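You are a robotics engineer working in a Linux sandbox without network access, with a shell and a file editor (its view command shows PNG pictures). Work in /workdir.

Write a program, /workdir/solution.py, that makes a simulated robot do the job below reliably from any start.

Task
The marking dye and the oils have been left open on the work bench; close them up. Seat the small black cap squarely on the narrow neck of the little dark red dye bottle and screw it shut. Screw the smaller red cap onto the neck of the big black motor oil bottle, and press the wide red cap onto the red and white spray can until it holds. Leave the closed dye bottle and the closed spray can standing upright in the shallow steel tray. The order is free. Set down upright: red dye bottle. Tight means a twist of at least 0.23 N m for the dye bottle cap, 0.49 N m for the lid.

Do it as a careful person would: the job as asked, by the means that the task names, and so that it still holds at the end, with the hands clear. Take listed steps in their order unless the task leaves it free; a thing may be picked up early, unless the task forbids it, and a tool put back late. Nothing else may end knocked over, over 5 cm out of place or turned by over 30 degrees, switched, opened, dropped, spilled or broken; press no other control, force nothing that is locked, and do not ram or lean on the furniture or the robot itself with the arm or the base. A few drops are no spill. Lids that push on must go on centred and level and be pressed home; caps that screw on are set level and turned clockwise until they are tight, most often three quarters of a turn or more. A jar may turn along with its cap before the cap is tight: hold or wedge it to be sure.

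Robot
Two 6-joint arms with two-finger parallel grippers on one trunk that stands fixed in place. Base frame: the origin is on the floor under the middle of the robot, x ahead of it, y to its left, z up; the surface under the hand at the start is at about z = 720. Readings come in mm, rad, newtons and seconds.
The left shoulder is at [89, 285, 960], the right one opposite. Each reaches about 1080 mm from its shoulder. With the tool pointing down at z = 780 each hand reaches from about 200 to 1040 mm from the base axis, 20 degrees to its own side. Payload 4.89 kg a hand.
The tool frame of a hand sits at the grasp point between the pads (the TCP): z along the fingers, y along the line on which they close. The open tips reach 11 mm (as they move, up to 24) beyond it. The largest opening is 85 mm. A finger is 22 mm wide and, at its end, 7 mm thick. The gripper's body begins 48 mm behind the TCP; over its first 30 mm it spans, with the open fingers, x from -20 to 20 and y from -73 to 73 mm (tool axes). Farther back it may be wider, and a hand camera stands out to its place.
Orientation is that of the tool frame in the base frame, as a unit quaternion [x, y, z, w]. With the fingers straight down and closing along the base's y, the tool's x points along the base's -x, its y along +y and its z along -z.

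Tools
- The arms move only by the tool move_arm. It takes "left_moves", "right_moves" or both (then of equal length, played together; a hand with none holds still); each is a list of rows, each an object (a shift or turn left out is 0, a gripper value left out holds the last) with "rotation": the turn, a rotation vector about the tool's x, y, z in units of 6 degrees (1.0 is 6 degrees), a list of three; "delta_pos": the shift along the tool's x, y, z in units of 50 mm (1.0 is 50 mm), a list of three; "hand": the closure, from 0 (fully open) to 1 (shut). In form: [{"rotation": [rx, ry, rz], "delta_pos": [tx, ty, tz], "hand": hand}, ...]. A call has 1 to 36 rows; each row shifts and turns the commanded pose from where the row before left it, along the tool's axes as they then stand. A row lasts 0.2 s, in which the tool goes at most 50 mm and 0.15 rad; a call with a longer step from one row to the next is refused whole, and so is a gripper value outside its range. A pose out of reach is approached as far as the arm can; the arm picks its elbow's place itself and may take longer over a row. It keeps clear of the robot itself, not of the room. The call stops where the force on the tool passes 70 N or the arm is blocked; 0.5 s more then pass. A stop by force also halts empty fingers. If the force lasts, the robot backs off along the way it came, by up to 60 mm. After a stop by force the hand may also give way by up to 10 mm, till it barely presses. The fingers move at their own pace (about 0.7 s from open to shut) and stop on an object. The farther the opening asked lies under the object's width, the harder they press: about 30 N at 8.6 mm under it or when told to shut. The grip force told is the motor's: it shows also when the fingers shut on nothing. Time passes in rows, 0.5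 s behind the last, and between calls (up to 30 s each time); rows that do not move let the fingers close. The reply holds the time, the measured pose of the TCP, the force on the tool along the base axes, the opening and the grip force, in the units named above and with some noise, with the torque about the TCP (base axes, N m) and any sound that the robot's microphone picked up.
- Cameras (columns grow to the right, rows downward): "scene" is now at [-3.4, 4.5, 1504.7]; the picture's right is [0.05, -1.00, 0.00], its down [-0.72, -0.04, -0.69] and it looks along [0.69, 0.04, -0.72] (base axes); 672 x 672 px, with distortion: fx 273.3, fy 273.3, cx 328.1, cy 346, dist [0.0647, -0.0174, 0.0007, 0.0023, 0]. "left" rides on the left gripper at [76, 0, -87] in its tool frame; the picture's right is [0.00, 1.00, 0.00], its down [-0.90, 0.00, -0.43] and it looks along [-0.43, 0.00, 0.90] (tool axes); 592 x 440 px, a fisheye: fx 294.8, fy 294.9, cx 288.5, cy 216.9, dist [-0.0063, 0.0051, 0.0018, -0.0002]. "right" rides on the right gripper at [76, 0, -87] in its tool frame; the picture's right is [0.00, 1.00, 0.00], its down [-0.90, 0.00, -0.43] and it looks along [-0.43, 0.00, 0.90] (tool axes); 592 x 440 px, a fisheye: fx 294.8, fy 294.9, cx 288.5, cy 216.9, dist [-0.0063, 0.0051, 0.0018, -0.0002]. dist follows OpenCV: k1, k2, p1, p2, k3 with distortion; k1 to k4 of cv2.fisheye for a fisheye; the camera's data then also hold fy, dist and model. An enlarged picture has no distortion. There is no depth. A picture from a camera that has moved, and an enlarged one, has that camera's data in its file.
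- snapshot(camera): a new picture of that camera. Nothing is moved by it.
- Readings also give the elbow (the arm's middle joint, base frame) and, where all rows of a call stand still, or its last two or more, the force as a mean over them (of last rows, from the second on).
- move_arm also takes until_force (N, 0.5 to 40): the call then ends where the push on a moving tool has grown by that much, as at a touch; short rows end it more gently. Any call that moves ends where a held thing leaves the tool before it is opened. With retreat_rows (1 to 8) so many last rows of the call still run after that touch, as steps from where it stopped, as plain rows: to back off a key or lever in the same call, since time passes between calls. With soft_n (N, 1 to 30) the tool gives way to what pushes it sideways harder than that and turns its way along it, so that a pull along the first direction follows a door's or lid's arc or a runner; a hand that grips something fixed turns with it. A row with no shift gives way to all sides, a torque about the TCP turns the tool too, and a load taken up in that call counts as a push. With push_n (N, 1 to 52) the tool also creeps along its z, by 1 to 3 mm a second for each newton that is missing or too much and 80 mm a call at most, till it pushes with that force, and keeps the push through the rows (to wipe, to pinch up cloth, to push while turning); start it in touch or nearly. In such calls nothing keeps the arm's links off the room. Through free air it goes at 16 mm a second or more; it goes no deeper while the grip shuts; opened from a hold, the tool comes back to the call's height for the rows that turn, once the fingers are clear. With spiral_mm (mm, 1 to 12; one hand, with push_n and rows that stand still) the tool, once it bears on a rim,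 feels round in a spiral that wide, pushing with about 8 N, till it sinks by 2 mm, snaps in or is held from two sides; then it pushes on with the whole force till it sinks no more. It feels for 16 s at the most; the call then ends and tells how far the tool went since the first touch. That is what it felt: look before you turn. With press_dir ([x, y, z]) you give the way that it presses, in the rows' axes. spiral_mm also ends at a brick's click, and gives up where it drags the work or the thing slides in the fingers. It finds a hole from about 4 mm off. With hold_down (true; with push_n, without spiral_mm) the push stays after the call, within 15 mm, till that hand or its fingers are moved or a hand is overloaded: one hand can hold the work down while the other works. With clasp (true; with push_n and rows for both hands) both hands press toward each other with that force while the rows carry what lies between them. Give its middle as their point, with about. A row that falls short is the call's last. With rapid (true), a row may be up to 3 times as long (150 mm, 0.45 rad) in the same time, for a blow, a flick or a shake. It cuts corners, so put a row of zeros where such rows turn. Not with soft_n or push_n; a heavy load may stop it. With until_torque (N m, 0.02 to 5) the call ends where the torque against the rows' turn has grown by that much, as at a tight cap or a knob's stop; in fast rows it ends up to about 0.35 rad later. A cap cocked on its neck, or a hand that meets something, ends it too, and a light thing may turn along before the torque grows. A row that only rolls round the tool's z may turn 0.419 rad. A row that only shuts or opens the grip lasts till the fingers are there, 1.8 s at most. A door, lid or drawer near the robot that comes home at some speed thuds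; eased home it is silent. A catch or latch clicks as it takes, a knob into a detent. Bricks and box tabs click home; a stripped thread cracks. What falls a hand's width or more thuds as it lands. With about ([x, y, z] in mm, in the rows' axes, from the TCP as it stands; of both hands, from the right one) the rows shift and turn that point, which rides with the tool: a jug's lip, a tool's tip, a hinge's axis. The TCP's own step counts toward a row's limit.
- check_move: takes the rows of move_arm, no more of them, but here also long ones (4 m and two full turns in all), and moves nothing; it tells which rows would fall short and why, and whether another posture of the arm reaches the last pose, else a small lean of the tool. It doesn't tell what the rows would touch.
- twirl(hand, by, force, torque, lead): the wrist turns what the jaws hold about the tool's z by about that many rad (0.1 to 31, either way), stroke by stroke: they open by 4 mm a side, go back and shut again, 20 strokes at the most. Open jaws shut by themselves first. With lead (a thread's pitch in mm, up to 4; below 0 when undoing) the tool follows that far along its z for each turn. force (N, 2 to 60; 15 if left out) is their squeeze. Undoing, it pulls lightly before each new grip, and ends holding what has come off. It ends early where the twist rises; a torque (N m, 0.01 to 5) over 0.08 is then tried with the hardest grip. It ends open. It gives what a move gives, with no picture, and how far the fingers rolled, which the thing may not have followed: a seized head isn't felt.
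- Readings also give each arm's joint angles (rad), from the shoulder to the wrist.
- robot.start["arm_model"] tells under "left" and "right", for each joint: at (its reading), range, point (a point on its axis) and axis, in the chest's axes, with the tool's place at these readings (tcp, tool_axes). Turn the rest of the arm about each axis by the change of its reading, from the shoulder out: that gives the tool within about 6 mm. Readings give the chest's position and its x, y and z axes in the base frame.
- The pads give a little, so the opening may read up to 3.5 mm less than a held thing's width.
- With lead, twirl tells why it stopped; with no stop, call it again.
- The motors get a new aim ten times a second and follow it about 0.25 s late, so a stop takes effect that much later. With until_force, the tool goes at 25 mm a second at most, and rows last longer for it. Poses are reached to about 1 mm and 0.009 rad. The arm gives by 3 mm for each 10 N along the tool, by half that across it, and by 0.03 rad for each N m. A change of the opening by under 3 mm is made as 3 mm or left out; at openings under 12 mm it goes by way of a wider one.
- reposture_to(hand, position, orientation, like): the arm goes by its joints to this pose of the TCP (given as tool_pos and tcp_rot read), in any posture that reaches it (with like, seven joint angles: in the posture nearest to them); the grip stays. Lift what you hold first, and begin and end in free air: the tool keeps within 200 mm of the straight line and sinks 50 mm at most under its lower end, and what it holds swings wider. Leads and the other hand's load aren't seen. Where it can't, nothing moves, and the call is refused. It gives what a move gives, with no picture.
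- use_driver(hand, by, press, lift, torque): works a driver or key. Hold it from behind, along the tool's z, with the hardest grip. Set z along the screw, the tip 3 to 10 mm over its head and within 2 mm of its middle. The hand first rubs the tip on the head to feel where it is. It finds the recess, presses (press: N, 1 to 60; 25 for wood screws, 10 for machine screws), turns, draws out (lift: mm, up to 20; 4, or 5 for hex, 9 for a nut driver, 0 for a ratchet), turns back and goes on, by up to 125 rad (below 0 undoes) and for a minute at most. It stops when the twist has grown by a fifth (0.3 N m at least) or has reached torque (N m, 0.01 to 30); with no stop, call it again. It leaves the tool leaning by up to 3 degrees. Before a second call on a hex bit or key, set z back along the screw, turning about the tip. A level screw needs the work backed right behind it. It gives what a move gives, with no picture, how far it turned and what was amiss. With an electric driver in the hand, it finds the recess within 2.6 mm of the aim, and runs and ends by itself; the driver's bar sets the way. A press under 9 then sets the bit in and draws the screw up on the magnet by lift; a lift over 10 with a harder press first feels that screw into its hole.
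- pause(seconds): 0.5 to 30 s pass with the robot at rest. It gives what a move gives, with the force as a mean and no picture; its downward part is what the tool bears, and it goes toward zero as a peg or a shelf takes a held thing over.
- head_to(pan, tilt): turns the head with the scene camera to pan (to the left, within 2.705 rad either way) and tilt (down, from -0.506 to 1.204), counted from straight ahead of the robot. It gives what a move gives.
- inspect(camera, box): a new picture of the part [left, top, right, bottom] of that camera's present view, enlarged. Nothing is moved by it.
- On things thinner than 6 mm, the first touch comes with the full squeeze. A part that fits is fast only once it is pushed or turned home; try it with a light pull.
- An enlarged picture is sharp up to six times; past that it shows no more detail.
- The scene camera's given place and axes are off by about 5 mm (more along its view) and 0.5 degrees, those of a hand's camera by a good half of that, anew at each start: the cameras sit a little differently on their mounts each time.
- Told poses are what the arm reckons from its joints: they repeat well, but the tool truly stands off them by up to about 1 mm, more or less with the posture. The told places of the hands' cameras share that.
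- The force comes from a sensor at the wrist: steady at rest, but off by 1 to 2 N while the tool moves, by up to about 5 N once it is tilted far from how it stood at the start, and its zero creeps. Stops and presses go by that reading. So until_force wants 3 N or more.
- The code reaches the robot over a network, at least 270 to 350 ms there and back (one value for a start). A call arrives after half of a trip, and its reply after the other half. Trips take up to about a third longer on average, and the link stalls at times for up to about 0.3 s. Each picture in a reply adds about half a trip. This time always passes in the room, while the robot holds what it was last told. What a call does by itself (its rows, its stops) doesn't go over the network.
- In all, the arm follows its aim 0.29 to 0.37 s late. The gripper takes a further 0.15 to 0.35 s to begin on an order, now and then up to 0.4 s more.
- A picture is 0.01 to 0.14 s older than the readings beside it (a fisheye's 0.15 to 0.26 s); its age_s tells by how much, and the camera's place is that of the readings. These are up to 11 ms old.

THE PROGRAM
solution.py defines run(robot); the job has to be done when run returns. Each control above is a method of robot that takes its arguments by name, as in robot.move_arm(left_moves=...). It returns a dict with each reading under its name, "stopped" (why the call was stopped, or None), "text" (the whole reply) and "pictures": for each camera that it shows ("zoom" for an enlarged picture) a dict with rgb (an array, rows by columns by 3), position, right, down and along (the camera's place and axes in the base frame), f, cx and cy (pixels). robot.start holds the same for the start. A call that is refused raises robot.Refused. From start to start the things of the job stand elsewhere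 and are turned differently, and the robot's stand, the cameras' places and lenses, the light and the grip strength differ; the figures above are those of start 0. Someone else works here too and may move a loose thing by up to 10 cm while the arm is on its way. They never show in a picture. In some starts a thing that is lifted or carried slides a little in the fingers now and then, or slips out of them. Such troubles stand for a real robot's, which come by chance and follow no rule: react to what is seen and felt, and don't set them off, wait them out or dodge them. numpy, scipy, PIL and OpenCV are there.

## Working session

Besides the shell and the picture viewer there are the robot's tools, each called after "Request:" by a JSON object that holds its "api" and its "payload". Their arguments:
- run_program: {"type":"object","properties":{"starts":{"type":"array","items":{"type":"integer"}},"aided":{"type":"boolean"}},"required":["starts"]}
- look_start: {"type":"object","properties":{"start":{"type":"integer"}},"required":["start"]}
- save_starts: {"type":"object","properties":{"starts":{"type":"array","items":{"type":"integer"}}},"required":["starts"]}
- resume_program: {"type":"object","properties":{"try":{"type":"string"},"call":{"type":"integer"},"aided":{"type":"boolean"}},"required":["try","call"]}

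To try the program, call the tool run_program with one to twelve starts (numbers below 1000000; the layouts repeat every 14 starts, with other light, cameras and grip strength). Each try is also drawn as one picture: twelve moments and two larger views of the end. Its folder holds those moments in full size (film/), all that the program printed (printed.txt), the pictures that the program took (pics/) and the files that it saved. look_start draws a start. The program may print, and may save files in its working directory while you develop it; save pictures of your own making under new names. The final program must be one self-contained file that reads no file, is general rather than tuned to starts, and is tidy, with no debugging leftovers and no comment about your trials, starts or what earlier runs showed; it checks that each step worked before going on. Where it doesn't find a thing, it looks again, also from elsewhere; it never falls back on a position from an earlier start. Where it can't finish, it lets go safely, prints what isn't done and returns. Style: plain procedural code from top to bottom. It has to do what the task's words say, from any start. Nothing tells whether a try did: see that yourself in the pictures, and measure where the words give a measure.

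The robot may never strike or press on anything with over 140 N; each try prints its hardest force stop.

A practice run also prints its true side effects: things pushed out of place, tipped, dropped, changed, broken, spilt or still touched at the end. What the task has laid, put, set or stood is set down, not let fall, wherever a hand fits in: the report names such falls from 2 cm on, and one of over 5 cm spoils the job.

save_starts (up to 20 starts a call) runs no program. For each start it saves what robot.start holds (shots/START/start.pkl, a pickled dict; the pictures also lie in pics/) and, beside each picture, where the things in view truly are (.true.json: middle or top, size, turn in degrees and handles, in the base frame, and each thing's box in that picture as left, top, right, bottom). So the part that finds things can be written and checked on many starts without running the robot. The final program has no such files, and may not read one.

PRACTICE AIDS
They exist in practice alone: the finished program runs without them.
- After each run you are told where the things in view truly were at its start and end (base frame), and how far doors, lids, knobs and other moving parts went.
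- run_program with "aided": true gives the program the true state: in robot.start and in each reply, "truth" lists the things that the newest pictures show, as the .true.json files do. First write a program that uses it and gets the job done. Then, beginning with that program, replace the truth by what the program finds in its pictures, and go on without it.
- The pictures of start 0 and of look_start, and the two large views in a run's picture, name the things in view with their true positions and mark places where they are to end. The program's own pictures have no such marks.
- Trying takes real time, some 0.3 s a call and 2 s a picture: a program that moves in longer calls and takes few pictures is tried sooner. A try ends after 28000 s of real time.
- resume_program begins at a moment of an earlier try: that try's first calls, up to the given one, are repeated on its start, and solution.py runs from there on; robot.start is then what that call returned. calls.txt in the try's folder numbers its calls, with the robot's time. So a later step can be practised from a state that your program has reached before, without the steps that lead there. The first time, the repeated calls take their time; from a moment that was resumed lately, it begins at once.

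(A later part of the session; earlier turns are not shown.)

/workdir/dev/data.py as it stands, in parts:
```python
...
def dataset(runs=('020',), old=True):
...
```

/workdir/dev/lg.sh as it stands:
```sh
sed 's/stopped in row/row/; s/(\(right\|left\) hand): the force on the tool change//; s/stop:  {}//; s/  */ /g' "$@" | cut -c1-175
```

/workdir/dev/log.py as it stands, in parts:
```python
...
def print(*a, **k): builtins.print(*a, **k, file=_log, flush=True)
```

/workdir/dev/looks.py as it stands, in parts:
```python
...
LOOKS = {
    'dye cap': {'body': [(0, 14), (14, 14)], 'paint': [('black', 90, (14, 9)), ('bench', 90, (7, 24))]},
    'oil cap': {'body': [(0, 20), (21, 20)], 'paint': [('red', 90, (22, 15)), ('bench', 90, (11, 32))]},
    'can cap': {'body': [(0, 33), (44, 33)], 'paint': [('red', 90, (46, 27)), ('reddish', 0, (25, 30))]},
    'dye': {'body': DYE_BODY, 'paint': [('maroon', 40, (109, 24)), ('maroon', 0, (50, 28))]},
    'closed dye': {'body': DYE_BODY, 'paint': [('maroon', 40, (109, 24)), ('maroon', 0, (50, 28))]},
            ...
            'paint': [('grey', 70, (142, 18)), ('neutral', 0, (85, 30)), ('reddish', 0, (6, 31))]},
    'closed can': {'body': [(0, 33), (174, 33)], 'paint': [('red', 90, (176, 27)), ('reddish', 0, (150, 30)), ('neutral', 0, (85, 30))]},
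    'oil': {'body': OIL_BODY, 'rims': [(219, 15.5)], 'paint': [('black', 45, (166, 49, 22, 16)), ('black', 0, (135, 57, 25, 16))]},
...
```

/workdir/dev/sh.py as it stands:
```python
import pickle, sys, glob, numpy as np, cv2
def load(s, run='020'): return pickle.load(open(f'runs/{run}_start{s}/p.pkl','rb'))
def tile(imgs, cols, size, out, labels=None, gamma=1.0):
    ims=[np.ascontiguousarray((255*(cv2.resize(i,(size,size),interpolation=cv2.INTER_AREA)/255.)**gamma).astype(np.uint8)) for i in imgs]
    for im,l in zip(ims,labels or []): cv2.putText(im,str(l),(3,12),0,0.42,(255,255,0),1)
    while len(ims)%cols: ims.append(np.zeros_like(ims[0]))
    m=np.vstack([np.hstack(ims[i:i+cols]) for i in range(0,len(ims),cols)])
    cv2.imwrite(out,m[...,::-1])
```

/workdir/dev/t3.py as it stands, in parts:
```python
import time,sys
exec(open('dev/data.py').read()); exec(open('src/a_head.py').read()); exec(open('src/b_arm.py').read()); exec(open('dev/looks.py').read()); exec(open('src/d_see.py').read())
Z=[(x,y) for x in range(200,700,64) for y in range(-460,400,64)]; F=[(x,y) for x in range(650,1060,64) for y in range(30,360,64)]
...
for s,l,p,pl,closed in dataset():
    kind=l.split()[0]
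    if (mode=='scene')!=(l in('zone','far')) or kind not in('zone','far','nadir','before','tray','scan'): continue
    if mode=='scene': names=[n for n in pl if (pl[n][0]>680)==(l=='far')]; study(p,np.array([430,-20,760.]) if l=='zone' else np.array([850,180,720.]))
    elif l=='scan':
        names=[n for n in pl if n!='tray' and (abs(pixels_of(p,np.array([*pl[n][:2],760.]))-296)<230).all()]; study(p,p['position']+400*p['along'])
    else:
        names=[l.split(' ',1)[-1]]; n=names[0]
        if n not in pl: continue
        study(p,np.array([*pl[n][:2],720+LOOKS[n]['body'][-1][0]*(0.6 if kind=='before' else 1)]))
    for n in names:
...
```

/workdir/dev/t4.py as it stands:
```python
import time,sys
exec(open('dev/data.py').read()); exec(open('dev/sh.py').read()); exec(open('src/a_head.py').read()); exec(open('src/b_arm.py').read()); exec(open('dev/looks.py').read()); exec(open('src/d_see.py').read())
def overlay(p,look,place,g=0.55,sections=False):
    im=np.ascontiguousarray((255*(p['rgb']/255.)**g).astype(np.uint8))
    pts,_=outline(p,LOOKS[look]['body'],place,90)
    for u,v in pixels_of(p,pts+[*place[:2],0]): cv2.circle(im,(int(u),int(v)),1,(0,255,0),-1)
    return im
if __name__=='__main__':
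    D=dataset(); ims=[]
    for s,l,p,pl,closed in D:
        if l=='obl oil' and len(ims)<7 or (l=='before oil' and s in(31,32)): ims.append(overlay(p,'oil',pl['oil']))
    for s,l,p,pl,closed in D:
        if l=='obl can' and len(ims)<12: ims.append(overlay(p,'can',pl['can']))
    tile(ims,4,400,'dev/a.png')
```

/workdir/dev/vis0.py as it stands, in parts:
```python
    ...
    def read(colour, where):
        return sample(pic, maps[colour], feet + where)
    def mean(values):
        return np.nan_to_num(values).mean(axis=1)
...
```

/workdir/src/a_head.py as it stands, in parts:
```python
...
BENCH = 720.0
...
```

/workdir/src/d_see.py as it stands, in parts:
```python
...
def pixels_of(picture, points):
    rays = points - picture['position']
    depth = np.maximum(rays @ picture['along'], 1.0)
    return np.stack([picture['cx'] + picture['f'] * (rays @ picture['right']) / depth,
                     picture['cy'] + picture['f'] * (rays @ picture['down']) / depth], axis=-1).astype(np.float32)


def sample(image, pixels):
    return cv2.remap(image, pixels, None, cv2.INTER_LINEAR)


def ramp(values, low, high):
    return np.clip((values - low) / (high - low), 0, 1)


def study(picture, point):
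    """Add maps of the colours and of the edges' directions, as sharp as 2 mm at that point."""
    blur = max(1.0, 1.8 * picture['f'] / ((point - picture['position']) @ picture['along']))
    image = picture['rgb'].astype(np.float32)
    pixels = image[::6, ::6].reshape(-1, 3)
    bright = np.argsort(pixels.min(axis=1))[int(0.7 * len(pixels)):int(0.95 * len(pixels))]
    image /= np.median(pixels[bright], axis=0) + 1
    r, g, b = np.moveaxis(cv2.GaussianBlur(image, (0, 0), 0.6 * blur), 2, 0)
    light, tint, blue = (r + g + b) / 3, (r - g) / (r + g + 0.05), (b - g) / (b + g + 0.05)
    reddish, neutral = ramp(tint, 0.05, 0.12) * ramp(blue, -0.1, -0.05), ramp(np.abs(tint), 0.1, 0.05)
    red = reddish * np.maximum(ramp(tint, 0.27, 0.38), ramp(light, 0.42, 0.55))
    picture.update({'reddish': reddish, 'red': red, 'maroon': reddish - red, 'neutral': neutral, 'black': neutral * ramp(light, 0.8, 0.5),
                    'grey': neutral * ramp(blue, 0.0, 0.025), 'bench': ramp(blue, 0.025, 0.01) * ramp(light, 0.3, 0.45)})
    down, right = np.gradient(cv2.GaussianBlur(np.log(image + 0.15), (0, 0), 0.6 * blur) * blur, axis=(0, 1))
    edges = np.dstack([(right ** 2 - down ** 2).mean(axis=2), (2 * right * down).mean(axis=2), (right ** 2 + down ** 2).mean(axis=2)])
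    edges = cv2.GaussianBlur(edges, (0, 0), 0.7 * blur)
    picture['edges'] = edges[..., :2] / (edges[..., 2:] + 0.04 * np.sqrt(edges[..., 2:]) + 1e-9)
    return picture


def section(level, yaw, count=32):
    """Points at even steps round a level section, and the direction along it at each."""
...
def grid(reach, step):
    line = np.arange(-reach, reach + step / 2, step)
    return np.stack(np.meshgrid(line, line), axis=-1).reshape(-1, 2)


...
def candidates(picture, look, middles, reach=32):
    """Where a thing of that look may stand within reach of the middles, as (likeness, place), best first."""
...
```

```bash
cd /workdir; free -g | head -2; sed -i "s/^    kind=l.split()\[0\]/    kind=l.split()[0]; p=dict(p)/" dev/t3.py; time python dev/t3.py hand
```

```text
               total        used        free      shared  buff/cache   available
Mem:               3           0           3           0           0           3
before   can cap     n  8 med 0.68 low 0.51(31) 0.60(29) 0.65(34)  false 0.07(32) 0.06(34)  err 3/4 yaw 0
before   closed can  n  8 med 0.45 low 0.19(33) 0.32(31) 0.44(29)  false 0.33(32) 0.29(28)  err 10/13 yaw 0
before   closed dye  n 15 med 0.51 low 0.00(34) 0.27(30) 0.29(32)  false 0.48(31) 0.24(28)  err 4/99 yaw 0
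before   closed oil  n  7 med 0.25 low 0.22(33) 0.23(31) 0.24(30)  false 0.35(30) 0.35(28)  err 3/5 yaw 5
before   dye cap     n  7 med 0.80 low 0.77(30) 0.77(31) 0.78(28)  false 0.19(30) 0.19(31)  err 2/4 yaw 0
before   oil cap     n  7 med 0.75 low 0.53(31) 0.58(29) 0.74(32)  false 0.09(33) 0.07(28)  err 3/4 yaw 0
nadir    can         n 15 med 0.66 low 0.58(34) 0.60(29) 0.60(33)  false 0.12(32) 0.11(29)  err 3/6 yaw 0
nadir    can cap     n  8 med 0.79 low 0.68(32) 0.71(31) 0.72(30)  false 0.05(32) 0.05(32)  err 3/5 yaw 0
nadir    closed can  n  8 med 0.74 low 0.68(32) 0.68(33) 0.71(29)  false 0.06(32) 0.06(33)  err 3/4 yaw 0
nadir    closed dye  n 15 med 0.91 low 0.90(31) 0.91(31) 0.91(34)  false 0.05(30) 0.04(33)  err 3/5 yaw 0
nadir    closed oil  n  7 med 0.82 low 0.81(29) 0.81(34) 0.82(30)  false 0.05(34) 0.05(30)  err 1/5 yaw 1
nadir    dye         n 13 med 0.91 low 0.90(31) 0.91(3) 0.91(34)  false 0.05(34) 0.04(29)  err 2/6 yaw 0
nadir    dye cap     n  7 med 0.82 low 0.76(31) 0.79(30) 0.82(28)  false 0.13(33) 0.12(31)  err 2/5 yaw 0
nadir    oil         n 14 med 0.83 low 0.75(1) 0.76(4) 0.77(3)  false 0.31(33) 0.28(28)  err 3/7 yaw 3
nadir    oil cap     n  7 med 0.79 low 0.56(31) 0.75(28) 0.78(33)  false 0.08(33) 0.05(32)  err 3/6 yaw 0
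scan     can         n 14 med 0.68 low 0.14(3) 0.35(3) 0.59(10)  false 0.24(8) 0.23(4)  err 4/7 yaw 0
scan     can cap     n  8 med 0.74 low 0.12(12) 0.46(4) 0.69(10)  false 0.15(12) 0.12(9)  err 2/10 yaw 0
scan     dye         n 10 med 0.74 low 0.36(1) 0.43(4) 0.70(12)  false 0.08(1) 0.07(4)  err 3/8 yaw 0
scan     dye cap     n  4 med 0.85 low 0.81(10) 0.84(12) 0.86(12)  false 0.27(12) 0.25(12)  err 4/4 yaw 0
scan     oil         n 14 med 0.06 low 0.00(1) 0.00(1) 0.00(10)  false 0.27(4) 0.24(4)  err 57/99 yaw 11
tray     tray        n 14 med 0.80 low 0.72(31) 0.73(8) 0.73(9)  false 0.37(1) 0.33(3)  err 3/6 yaw 1
tray     tray+       n  7 med 0.41 low 0.36(28) 0.40(33) 0.40(34)  false 0.49(30) 0.33(31)  err 3/13 yaw 2
real	1m43.174s
user	1m40.626s
sys	0m1.714s
```

```bash
cd /workdir; cat > /tmp/v.py <<'E'
__name__='x'
exec(open('dev/t4.py').read())
D=dataset(old=False); ims=[];L=[]
for s,l,p,pl,closed in D:
    if l in('before can','before dye') and s in(30,31,32,33,34) and p['position'][2]<850:
        n=l[7:]; p=dict(p)
        study(p,np.array([*pl[n][:2],800.])); sc,q=candidates(p,'closed '+n,[pl[n][:2]],4)[0]
        ims+=[overlay(p,'closed '+n,pl[n]),(255*np.dstack([p['red'],p['maroon'],np.linalg.norm(p['edges'],axis=2)])).astype(np.uint8)]; L+=['%d %.2f %s'%(s,sc,(q-pl[n])[:2].round()),'']
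tile(ims,6,266,'dev/a.png',L)
E
python /tmp/v.py
```

```text
(no output)
```

View /workdir/dev/a.png

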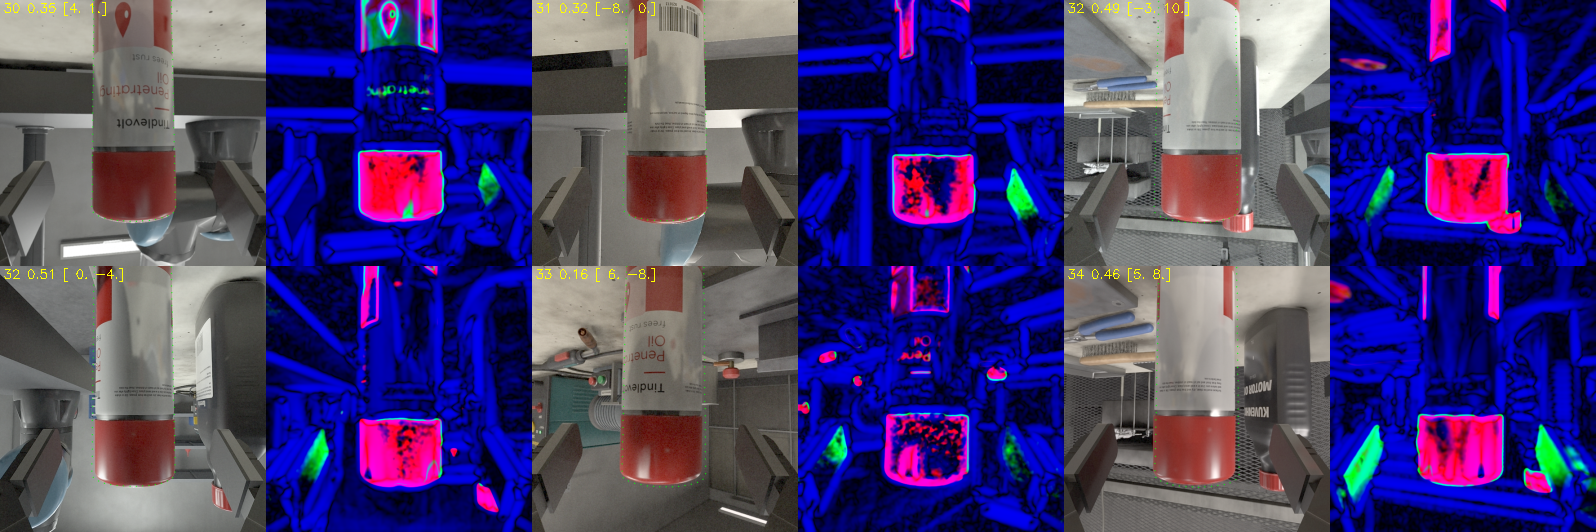

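```bash
cd /workdir; python - <<'E'
s=open('src/d_see.py').read()
s=s.replace("ramp(tint, 0.05, 0.12) * ramp(blue, -0.1, -0.05)","ramp(tint, 0.05, 0.12) * ramp((g - b) / (np.abs(r - g) + 0.02), 0.45, 0.25)").replace("np.log(image + 0.15)","np.log(image + 0.1)")
open('src/d_see.py','w').write(s)
s=open('dev/looks.py').read()
s=s.replace("'closed can': {'body': [(0, 33), (174, 33)]","'closed can': {'body': [(130, 33), (174, 33)]")
open('dev/looks.py','w').write(s)
s=open('dev/t3.py').read()
s=s.replace("        if n not in pl: continue\n","        if n not in pl or len(sys.argv)>2 and kind not in sys.argv[2:]: continue\n        if kind=='before' and n in('dye','oil') and (n=='oil' or abs(p['tool'][1][2,2])<0.4): continue\n")
s=s.replace("    elif l=='scan':\n","    elif l=='scan':\n        if len(sys.argv)>2: continue\n")
open('dev/t3.py','w').write(s)
E
python dev/t3.py hand before nadir; python dev/t3.py scene
```

```text
before   can cap     n  8 med 0.70 low 0.56(31) 0.62(29) 0.67(34)  false 0.08(33) 0.08(32)  err 3/4 yaw 0
before   closed can  n  8 med 0.69 low 0.56(30) 0.62(32) 0.63(29)  false 0.45(33) 0.38(29)  err 4/11 yaw 0
before   closed dye  n  8 med 0.47 low 0.00(34) 0.28(30) 0.29(32)  false 0.50(31) 0.25(28)  err 5/99 yaw 0
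before   dye cap     n  7 med 0.81 low 0.78(31) 0.78(30) 0.80(28)  false 0.20(30) 0.19(31)  err 2/4 yaw 0
before   oil cap     n  7 med 0.76 low 0.54(31) 0.59(29) 0.75(32)  false 0.09(33) 0.07(28)  err 2/5 yaw 0
nadir    can         n 15 med 0.67 low 0.59(34) 0.61(29) 0.61(32)  false 0.12(32) 0.11(29)  err 3/6 yaw 0
nadir    can cap     n  8 med 0.82 low 0.69(32) 0.76(30) 0.79(32)  false 0.08(31) 0.05(32)  err 3/5 yaw 0
nadir    closed can  n  8 med 0.80 low 0.70(32) 0.72(29) 0.75(32)  false 0.06(32) 0.06(33)  err 3/5 yaw 0
nadir    closed dye  n 15 med 0.92 low 0.91(31) 0.91(31) 0.92(34)  false 0.06(30) 0.04(33)  err 3/5 yaw 0
nadir    closed oil  n  7 med 0.83 low 0.81(29) 0.82(34) 0.82(30)  false 0.05(34) 0.05(30)  err 1/5 yaw 1
nadir    dye         n 13 med 0.92 low 0.91(31) 0.92(34) 0.92(3)  false 0.05(34) 0.04(29)  err 2/6 yaw 0
nadir    dye cap     n  7 med 0.83 low 0.77(31) 0.80(30) 0.83(28)  false 0.13(33) 0.13(31)  err 2/5 yaw 0
nadir    oil         n 14 med 0.85 low 0.77(1) 0.77(4) 0.79(3)  false 0.32(33) 0.29(28)  err 3/7 yaw 3
nadir    oil cap     n  7 med 0.80 low 0.57(31) 0.77(28) 0.79(33)  false 0.08(33) 0.05(32)  err 2/6 yaw 0
far      closed can  n  7 med 0.80 low 0.78(33) 0.79(28) 0.79(30)  false 0.15(30) 0.12(28)  err 13/18 yaw 0
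far      closed dye  n  6 med 0.61 low 0.57(30) 0.58(34) 0.58(33)  false 0.41(29) 0.40(33)  err 12/13 yaw 0
far      tray        n 15 med 0.74 low 0.63(8) 0.71(34) 0.72(12)  false 0.45(28) 0.41(9)  err 10/22 yaw 1
far      tray+       n  7 med 0.27 low 0.00(28) 0.24(33) 0.25(31)  false 0.40(28) 0.28(33)  err 11/99 yaw 4
zone     can         n 15 med 0.62 low 0.52(10) 0.54(32) 0.57(32)  false 0.16(3) 0.16(31)  err 7/12 yaw 0
zone     can cap     n 13 med 0.80 low 0.50(3) 0.52(31) 0.55(29)  false 0.11(3) 0.11(31)  err 7/12 yaw 0
zone     closed oil  n  7 med 0.60 low 0.55(30) 0.56(31) 0.59(34)  false 0.22(29) 0.21(28)  err 6/9 yaw 8
zone     dye         n 15 med 0.87 low 0.71(28) 0.79(32) 0.80(32)  false 0.18(9) 0.12(32)  err 5/11 yaw 0
zone     dye cap     n 15 med 0.88 low 0.86(10) 0.87(9) 0.87(1)  false 0.32(9) 0.31(31)  err 6/11 yaw 0
zone     oil         n 15 med 0.65 low 0.53(4) 0.57(32) 0.58(30)  false 0.30(30) 0.29(4)  err 7/13 yaw 6
zone     oil cap     n 15 med 0.82 low 0.44(31) 0.45(3) 0.57(29)  false 0.32(33) 0.31(28)  err 6/10 yaw 0
```

```bash
cd /workdir; cat > /tmp/v.py <<'E'
__name__='x'
exec(open('dev/t4.py').read())
D=dataset(old=False); ims=[];L=[]
for s,l,p,pl,closed in D:
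    if l in('before dye',) and s in(30,31,32,33,34,29) and abs(p['tool'][1][2,2])>0.4:
        n=l[7:]; p=dict(p)
        study(p,np.array([*pl[n][:2],800.])); sc,q=candidates(p,'closed '+n,[pl[n][:2]],4)[0]
        ims+=[overlay(p,'closed '+n,pl[n]),(255*np.dstack([p['red'],p['maroon'],np.linalg.norm(p['edges'],axis=2)])).astype(np.uint8)]; L+=['%d %.2f %s'%(s,sc,(q-pl[n])[:2].round()),'']
tile(ims,6,266,'dev/a.png',L)
E
python /tmp/v.py
```

```text
(no output)
```

View /workdir/dev/a.png

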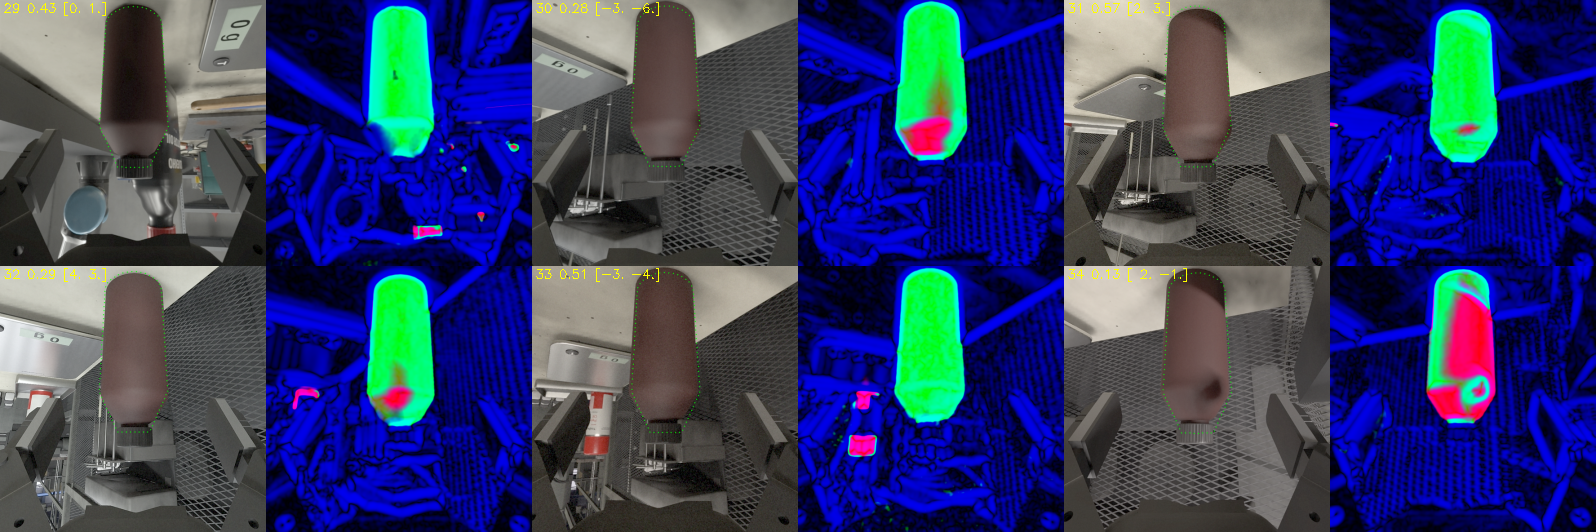

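```bash
cd /workdir; python - <<'E'
s=open('src/d_see.py').read()
s=s.replace("'maroon': reddish - red,","'maroon': reddish * ramp(tint, 0.38, 0.3),")
s+='''

def centre_of_rings(picture, look, place):
    """The point, near the place, about which a round thing seen from above is most nearly round."""
    height, inner, outer = LOOKS[look]['rings']
    radii = np.arange(inner, outer, 0.2)[:, None]
    turn = np.linspace(0, 2 * np.pi, 90, endpoint=False)
    rings = np.stack(np.broadcast_arrays(radii * np.cos(turn), radii * np.sin(turn), BENCH + height), axis=-1)
    image = picture['rgb'].astype(np.float32)
    logs = cv2.GaussianBlur(np.log(image + 0.05 * image.mean()), (0, 0), 1.2)

    def roundness(centre):
        steps = np.diff(sample(logs, pixels_of(picture, rings + [*centre, 0.0])), axis=0)
        return ((steps / (np.abs(steps) + 0.05)).mean(axis=1) ** 2).sum()
    centre = place[:2]
    for reach, step in ((3.0, 0.5), (0.4, 0.1)):
        centre = max(centre + grid(reach, step), key=roundness)
    return np.append(centre, place[2])
'''
open('src/d_see.py','w').write(s)
s=open('dev/looks.py').read()
s+='''for k,v in {'dye cap':(14,12,16),'oil cap':(21,18,22),'can cap':(44,31,35),'dye':(102,26,30),'closed dye':(143,12,16),'can':(151,5,18),'closed can':(174,31,35),'oil':(219,13.5,17.5),'closed oil':(226,18,22)}.items(): LOOKS[k]['rings']=v
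'''
open('dev/looks.py','w').write(s)
E
cat > dev/t6.py <<'E'
__name__='x'
exec(open('dev/t4.py').read())
D=dataset(old=False)
TOP={k:v['rings'][0] for k,v in LOOKS.items() if 'rings' in v}
def measure(p,look,place):
    p=study(dict(p),np.array([*place[:2],720+TOP[look]])); sc,q=candidates(p,look,[place[:2]],12)[0]
    return centre_of_rings(p,look,q),q
def corrected(p,m,z,v):
    pos,R=p['tool']; ray=R.T@(np.array([*m[:2],720+z])-p['position'])
    o=p['position']+R@v[:3]; d=R@Rotation.from_rotvec(v[3:6],degrees=True).apply(ray)
    return (o+d*(720+z-o[2])/d[2])[:2]
E={}
for s in range(28,35):
    cal={}
    for h in('left','right'):
        V=[(p,measure(p,'oil',pl['oil'])[0],pl['oil']) for s_,l,p,pl,c in D if s_==s and l=='cal '+h]
        def res(v): return np.concatenate([(corrected(p,m,TOP['oil']+v[8],v)-t[:2]-v[6:8])/0.3 for p,m,t in V]+[v[:3]/4,v[3:6]/0.4,v[8:]/2])
        v=optimize.least_squares(res,np.zeros(9)).x; cal[h]=v
        print(s,h,v.round(1),'rms %.2f max %.2f'%(np.sqrt((res(v)[:-7]**2).mean())*.3,abs(res(v)[:-7]).max()*.3))
    for s_,l,p,pl,c in D:
        n=l[6:]
        if s_==s and l.startswith('nadir') and n in pl:
            look='closed '+n if n in c else n; m,q=measure(p,look,pl[n])
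            e=[corrected(p,m,TOP[look],cal[h])-pl[n][:2] for h in cal]; k=np.argmin(np.linalg.norm(e,axis=1))
            E.setdefault(look,[]).append((*e[k],np.linalg.norm(m[:2]-q[:2])))
for k,v in E.items(): v=np.array(v); print(k,np.linalg.norm(v[:,:2],axis=1).round(1),'vs coarse',v[:,2].max().round(1))
E
python dev/t6.py
```

```text
28 left [-1.2  0.7  0.8  0.1  0.1 -0.3 -0.4 -0.3 -0. ] rms 0.13 max 0.25
28 right [ 4.4 -0.4 -2.5 -0.1 -0.2 -0.1 -1.3 -0.6  0. ] rms 0.12 max 0.24
29 left [-0.5 -0.8 -3.2 -0.2 -0.2 -0.1 -0.6  0.   0. ] rms 0.18 max 0.43
29 right [-0.4 -0.2 -2.5  0.2  0.2  0.5 -0.2  0.2 -0. ] rms 0.19 max 0.38
30 left [-4.3  0.6  3.3  0.  -0.   0.3  0.  -0.3 -0. ] rms 0.15 max 0.25
30 right [ 0.1  1.1 -3.   0.2 -0.1  0.1  0.2 -0.7 -0. ] rms 0.15 max 0.22
31 left [ 2.  -0.4 -1.8 -0.1  0.1  0.1 -0.7 -0.  -0. ] rms 0.16 max 0.31
31 right [-1.2 -0.1  3.4  0.2  0.  -0.  -0.7  0.4  0. ] rms 0.09 max 0.18
32 left [ 1.7 -0.5 -1.9  0.2 -0.2  0.1 -0.1 -0.1  0. ] rms 0.23 max 0.52
32 right [ 1.2 -3.7 -3.   0.1  0.   0.2 -0.3 -0.  -0. ] rms 0.25 max 0.56
33 left [-2.6 -0.7 -3.8 -0.3 -0.4 -2.8  0.2 -0.1 -1.2] rms 1.35 max 3.19
33 right [-2.5  0.2 -0.8 -0.2  0.   0.3 -0.   0.1 -0. ] rms 0.14 max 0.26
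34 left [-2.5  1.  -0.4 -0.1 -0.3 -0.2 -0.1 -0.3 -0. ] rms 0.07 max 0.16
34 right [ 3.6 -2.4 -3.  -0.3  0.3 -0.2 -0.1 -0.1 -0. ] rms 0.15 max 0.32
can cap [2.3 0.6 0.7 0.6 0.3 0.3 0.5 1.2] vs coarse 2.6
can [1.2 0.5 0.8 0.5 0.4 0.4 0.2 0.2] vs coarse 1.7
oil cap [1.8 0.7 0.8 0.8 0.5 1.6 0.5] vs coarse 2.4
oil [1.9 0.6 0.8 1.1 0.3 1.5 0.5] vs coarse 0.7
dye cap [0.5 0.5 0.2 0.4 0.2 1.6 0.7] vs coarse 1.0
dye [0.7 0.6 0.4 0.4 0.5 1.1 0.2] vs coarse 0.8
closed can [0.4 1.1 0.4 0.7 0.5 0.4 2.2 0.5] vs coarse 1.9
closed dye [1.6 1.8 0.4 0.3 0.7 0.4 0.3 0.7 0.7 0.6 0.6 1.7 1.8 0.2 0.3] vs coarse 1.1
closed oil [0.5 0.5 1.2 0.3 0.3 2.  0.6] vs coarse 0.9
```

```bash
cd /workdir; cat > /tmp/v.py <<'E'
exec(open('dev/t6.py').read().split("E={}")[0])
ims=[];L=[]
for s,l,p,pl,closed in D:
    if s==33 and l=='cal left' or s==28 and l in('nadir oil','nadir can cap','nadir oil cap') and 'oil' not in closed:
        n='oil' if s==33 else l[6:]
        m,q=measure(p,n,pl[n]); u,v=pixels_of(p,np.array([*m[:2],720+TOP[n]])).astype(int)
        im=np.ascontiguousarray((255*(p['rgb']/255.)**.5).astype(np.uint8))
        for x,y in pixels_of(p,section((TOP[n],LOOKS[n]['rings'][1]+2),0,24)[0]+[*m[:2],0]): cv2.circle(im,(int(x+.5),int(y+.5)),1,(0,255,0),-1)
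        k=170; ims.append(im[max(v-k,0):v+k,max(u-k,0):u+k]); L.append('%d %s %s'%(s,(m-pl[n])[:2].round(1),(q-pl[n])[:2].round(1)))
tile(ims,5,320,'dev/a.png',L)
E
python /tmp/v.py
```

```text
(no output)
```

View /workdir/dev/a.png

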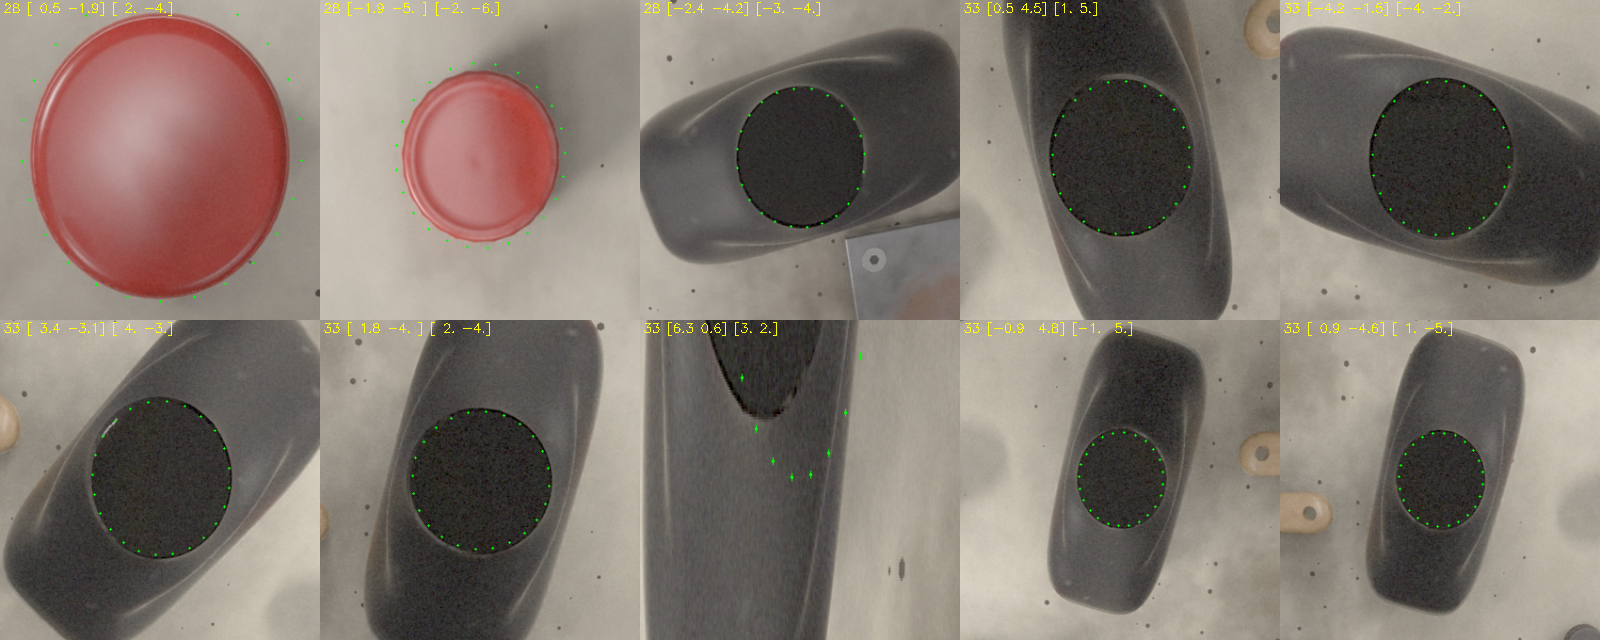

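```bash
cd /workdir; cat > /tmp/v.py <<'E'
exec(open('dev/t6.py').read().split("E={}")[0])
E={}
for k in TOP: LOOKS[k]['rings']=(TOP[k],4,38)
for s,l,p,pl,c in D:
    n=l[6:]
    if l.startswith('nadir') and n in pl and s<33:
        look='closed '+n if n in c else n; m,q=measure(p,look,pl[n])
        radii=np.arange(3,38,.25)[:,None]; turn=np.linspace(0,2*np.pi,90,endpoint=False)
        rings=np.stack(np.broadcast_arrays(radii*np.cos(turn),radii*np.sin(turn),720+TOP[look]),-1)
        im=p['rgb'].astype(np.float32); logs=cv2.GaussianBlur(np.log(im+.05*im.mean()),(0,0),1.2)
        st=np.diff(sample(logs,pixels_of(p,rings+[*m[:2],0])),axis=0); en=((st/(abs(st)+.05)).mean(1)**2).mean(1)
        E.setdefault(look,[]).append(en)
from scipy.signal import find_peaks
for k,v in E.items():
    m=np.mean(v,0); i,_=find_peaks(m,0.02); print(k,[(3.125+.25*j,round(float(m[j]),2)) for j in i],'outer',[3.125+.25*find_peaks(e,.05)[0][-1] for e in v])
E
python /tmp/v.py | sed 's/np.float64//g'
```

```text
can cap [((27.125), 0.08), ((28.875), 0.17), ((30.375), 0.31), ((30.875), 0.36)] outer [(30.625), (31.125), (30.625), (31.875), (30.875), (30.625)]
can [((7.625), 0.19), ((8.875), 0.22), ((10.875), 0.67), ((11.375), 0.72), ((12.875), 0.76), ((14.125), 0.33), ((15.875), 0.44), ((17.625), 0.02), ((19.125), 0.03), ((20.125), 0.03), ((21.625), 0.08), ((23.875), 0.03), ((27.625), 0.14)] outer [(27.375), (27.625), (27.625), (28.125), (27.625), (27.125)]
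oil cap [((13.375), 0.05), ((14.875), 0.12), ((15.625), 0.18), ((16.125), 0.16), ((16.625), 0.16), ((17.125), 0.18), ((18.625), 0.42)] outer [(18.625), (18.875), (18.625), (19.375), (18.875)]
oil [((14.875), 0.06), ((15.875), 0.55), ((19.125), 0.02), ((20.125), 0.03), ((20.875), 0.03)] outer [(16.625), (19.375), (20.125), (16.375), (15.875)]
dye cap [((13.875), 0.64)] outer [(15.125), (15.375), (15.375), (16.125), (15.125)]
dye [((6.125), 0.21), ((10.375), 0.03), ((12.125), 0.27), ((13.625), 0.05), ((28.125), 0.47)] outer [(28.125), (7.625), (6.625), (27.875), (27.875)]
closed can [((27.375), 0.09), ((29.625), 0.17), ((30.375), 0.22), ((31.375), 0.46), ((32.375), 0.1)] outer [(31.625), (31.125), (32.375), (31.375), (31.125), (31.625)]
closed dye [((13.375), 0.35), ((22.375), 0.66)] outer [(21.875), (21.875), (22.625), (22.125), (22.125), (22.875), (22.875), (22.375), (22.375), (22.375), (22.375)]
closed oil [((15.125), 0.11), ((16.125), 0.19), ((17.375), 0.29), ((18.625), 0.54), ((21.375), 0.03), ((22.375), 0.02)] outer [(18.875), (18.625), (18.375), (19.875), (18.625)]
```

```bash
cd /workdir
for s in 28 29 30 31 33 34; do sh dev/lg.sh runs/020_start$s/log.txt | sed -n '3,10p' | grep -E '^(closed|above|touch|pressed)' | cut -c1-140; done
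```

```text
closed t 121.1 [451.6 -89.6 763.1 -40.24 -0.29] F [0.1, -0.3, 3.7] T [-0.01, 0.12, 0.01] w 58.8 g 30.0 
above t 134.1 [ 402.2 -252.2 960.5 -39.62 -0.29] F [0.6, -0.1, -0.2] T [0.04, 0.08, 0.01] w 58.8 g 29.8 
touch t 143.6 [ 402.3 -252.9 892.7 -40.24 -0.23] F [0.0, -0.5, 1.1] T [-0.02, 0.05, -0.01] w 65.5 g 30.7 stop: row 16 {}
pressed t 148.0 [ 402.3 -252.9 887.8 -40.13 -0.44] F [-2.2, -1.7, 21.5] T [0.03, 0.16, 0.07] w 65.5 g 30.7 stop: {'heard': 'snap'}
closed t 119.8 [210.2 -95.3 763.1 0.11 0.11] F [-0.5, -0.9, 3.7] T [0.04, -0.02, 0.0] w 58.3 g 36.2 
above t 132.2 [ 358.6 -117.3 960. -0.46 0.23] F [1.1, 0.1, 0.7] T [-0.01, 0.14, 0.0] w 58.3 g 36.3 
touch t 141.0 [ 358.4 -118.1 892.4 0.11 0.11] F [-0.1, -0.2, 1.1] T [0.06, -0.02, 0.01] w 65.9 g 36.3 stop: row 17 {}
pressed t 145.4 [ 358.7 -117.7 891. 0.11 0. ] F [-5.2, -2.3, 24.4] T [-0.12, 0.07, 0.0] w 65.9 g 36.4 stop: {'heard': 'snap'}
closed t 125.2 [247.7 -89.4 763.8 -0.11 0.34] F [-0.5, -1.0, 4.1] T [0.09, -0.01, 0.03] w 58.9 g 31.2 
above t 137.3 [ 326.7 -181.1 960.8 -0.23 0.34] F [0.0, -0.3, 0.1] T [0.06, 0.01, 0.0] w 58.9 g 30.9 
touch t 144.7 [ 326.3 -181.1 893.2 -0.23 0.34] F [-0.8, -1.3, 0.3] T [0.13, -0.07, 0.0] w 66.0 g 33.7 stop: row 16 {}
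pressed t 149.0 [ 326.9 -181. 887.5 -0.23 0.23] F [-3.1, -3.6, 19.1] T [-0.07, -0.05, 0.02] w 66.0 g 33.8 stop: {'heard': 'snap'}
closed t 123.4 [ 205.1 -139.9 763.3 -0.34 -0.11] F [-0.2, -0.6, 5.3] T [0.0, 0.08, 0.02] w 58.9 g 31.5 
above t 135.9 [ 259.4 -249.9 960.3 -0.34 0.34] F [0.8, 0.4, -0.3] T [-0.05, 0.13, 0.02] w 58.9 g 30.9 
touch t 144.9 [ 259.4 -249.8 892.9 0.23 0.11] F [0.4, -0.1, 1.4] T [0.04, 0.04, 0.03] w 65.9 g 34.7 stop: row 17 {}
pressed t 149.3 [ 259.4 -249.6 891.6 0.23 -0.11] F [-4.6, -1.9, 23.1] T [-0.08, 0.07, 0.03] w 65.9 g 34.8 stop: {'heard': 'snap'}
closed t 119.2 [308.6 -88.9 763.8 -10.33 0.01] F [-0.1, -1.6, 6.9] T [0.12, 0.08, -0.02] w 56.9 g 44.7 
above t 133.1 [ 422.8 -363.1 961. -9.64 0.12] F [0.3, -0.8, -0.5] T [0.13, 0.04, 0.0] w 56.4 g 44.3 
touch t 142.6 [ 422.6 -363.3 893.3 -10.21 0.12] F [0.1, -0.7, 1.4] T [0.11, -0.02, -0.01] w 64.8 g 45.0 stop: row 17 {}
pressed t 147.0 [ 422.9 -363.5 892. -10.21 -0.22] F [-2.0, -0.1, 23.7] T [0.1, 0.06, -0.03] w 64.8 g 45.2 stop: {'heard': 'snap'}
closed t 117.9 [230.3 -90. 763.3 -9.64 0.26] F [0.1, -0.5, 4.6] T [0.03, 0.08, 0.0] w 57.5 g 34.3 
above t 130.3 [ 379.7 -105.2 960.5 -9.99 0.6 ] F [0.2, -0.4, 0.1] T [0.06, 0.04, 0.0] w 57.5 g 33.9 
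touch t 139.8 [ 380.1 -104.5 892.7 -9.99 0.49] F [0.2, -1.0, 2.3] T [0.11, -0.02, -0.01] w 64.8 g 35.1 stop: row 16 {}
pressed t 144.1 [ 380. -104.6 891.5 -9.98 0.36] F [-1.3, -4.0, 24.2] T [0.0, 0.18, 0.0] w 64.8 g 34.5 stop: {'heard': 'snap'}
```

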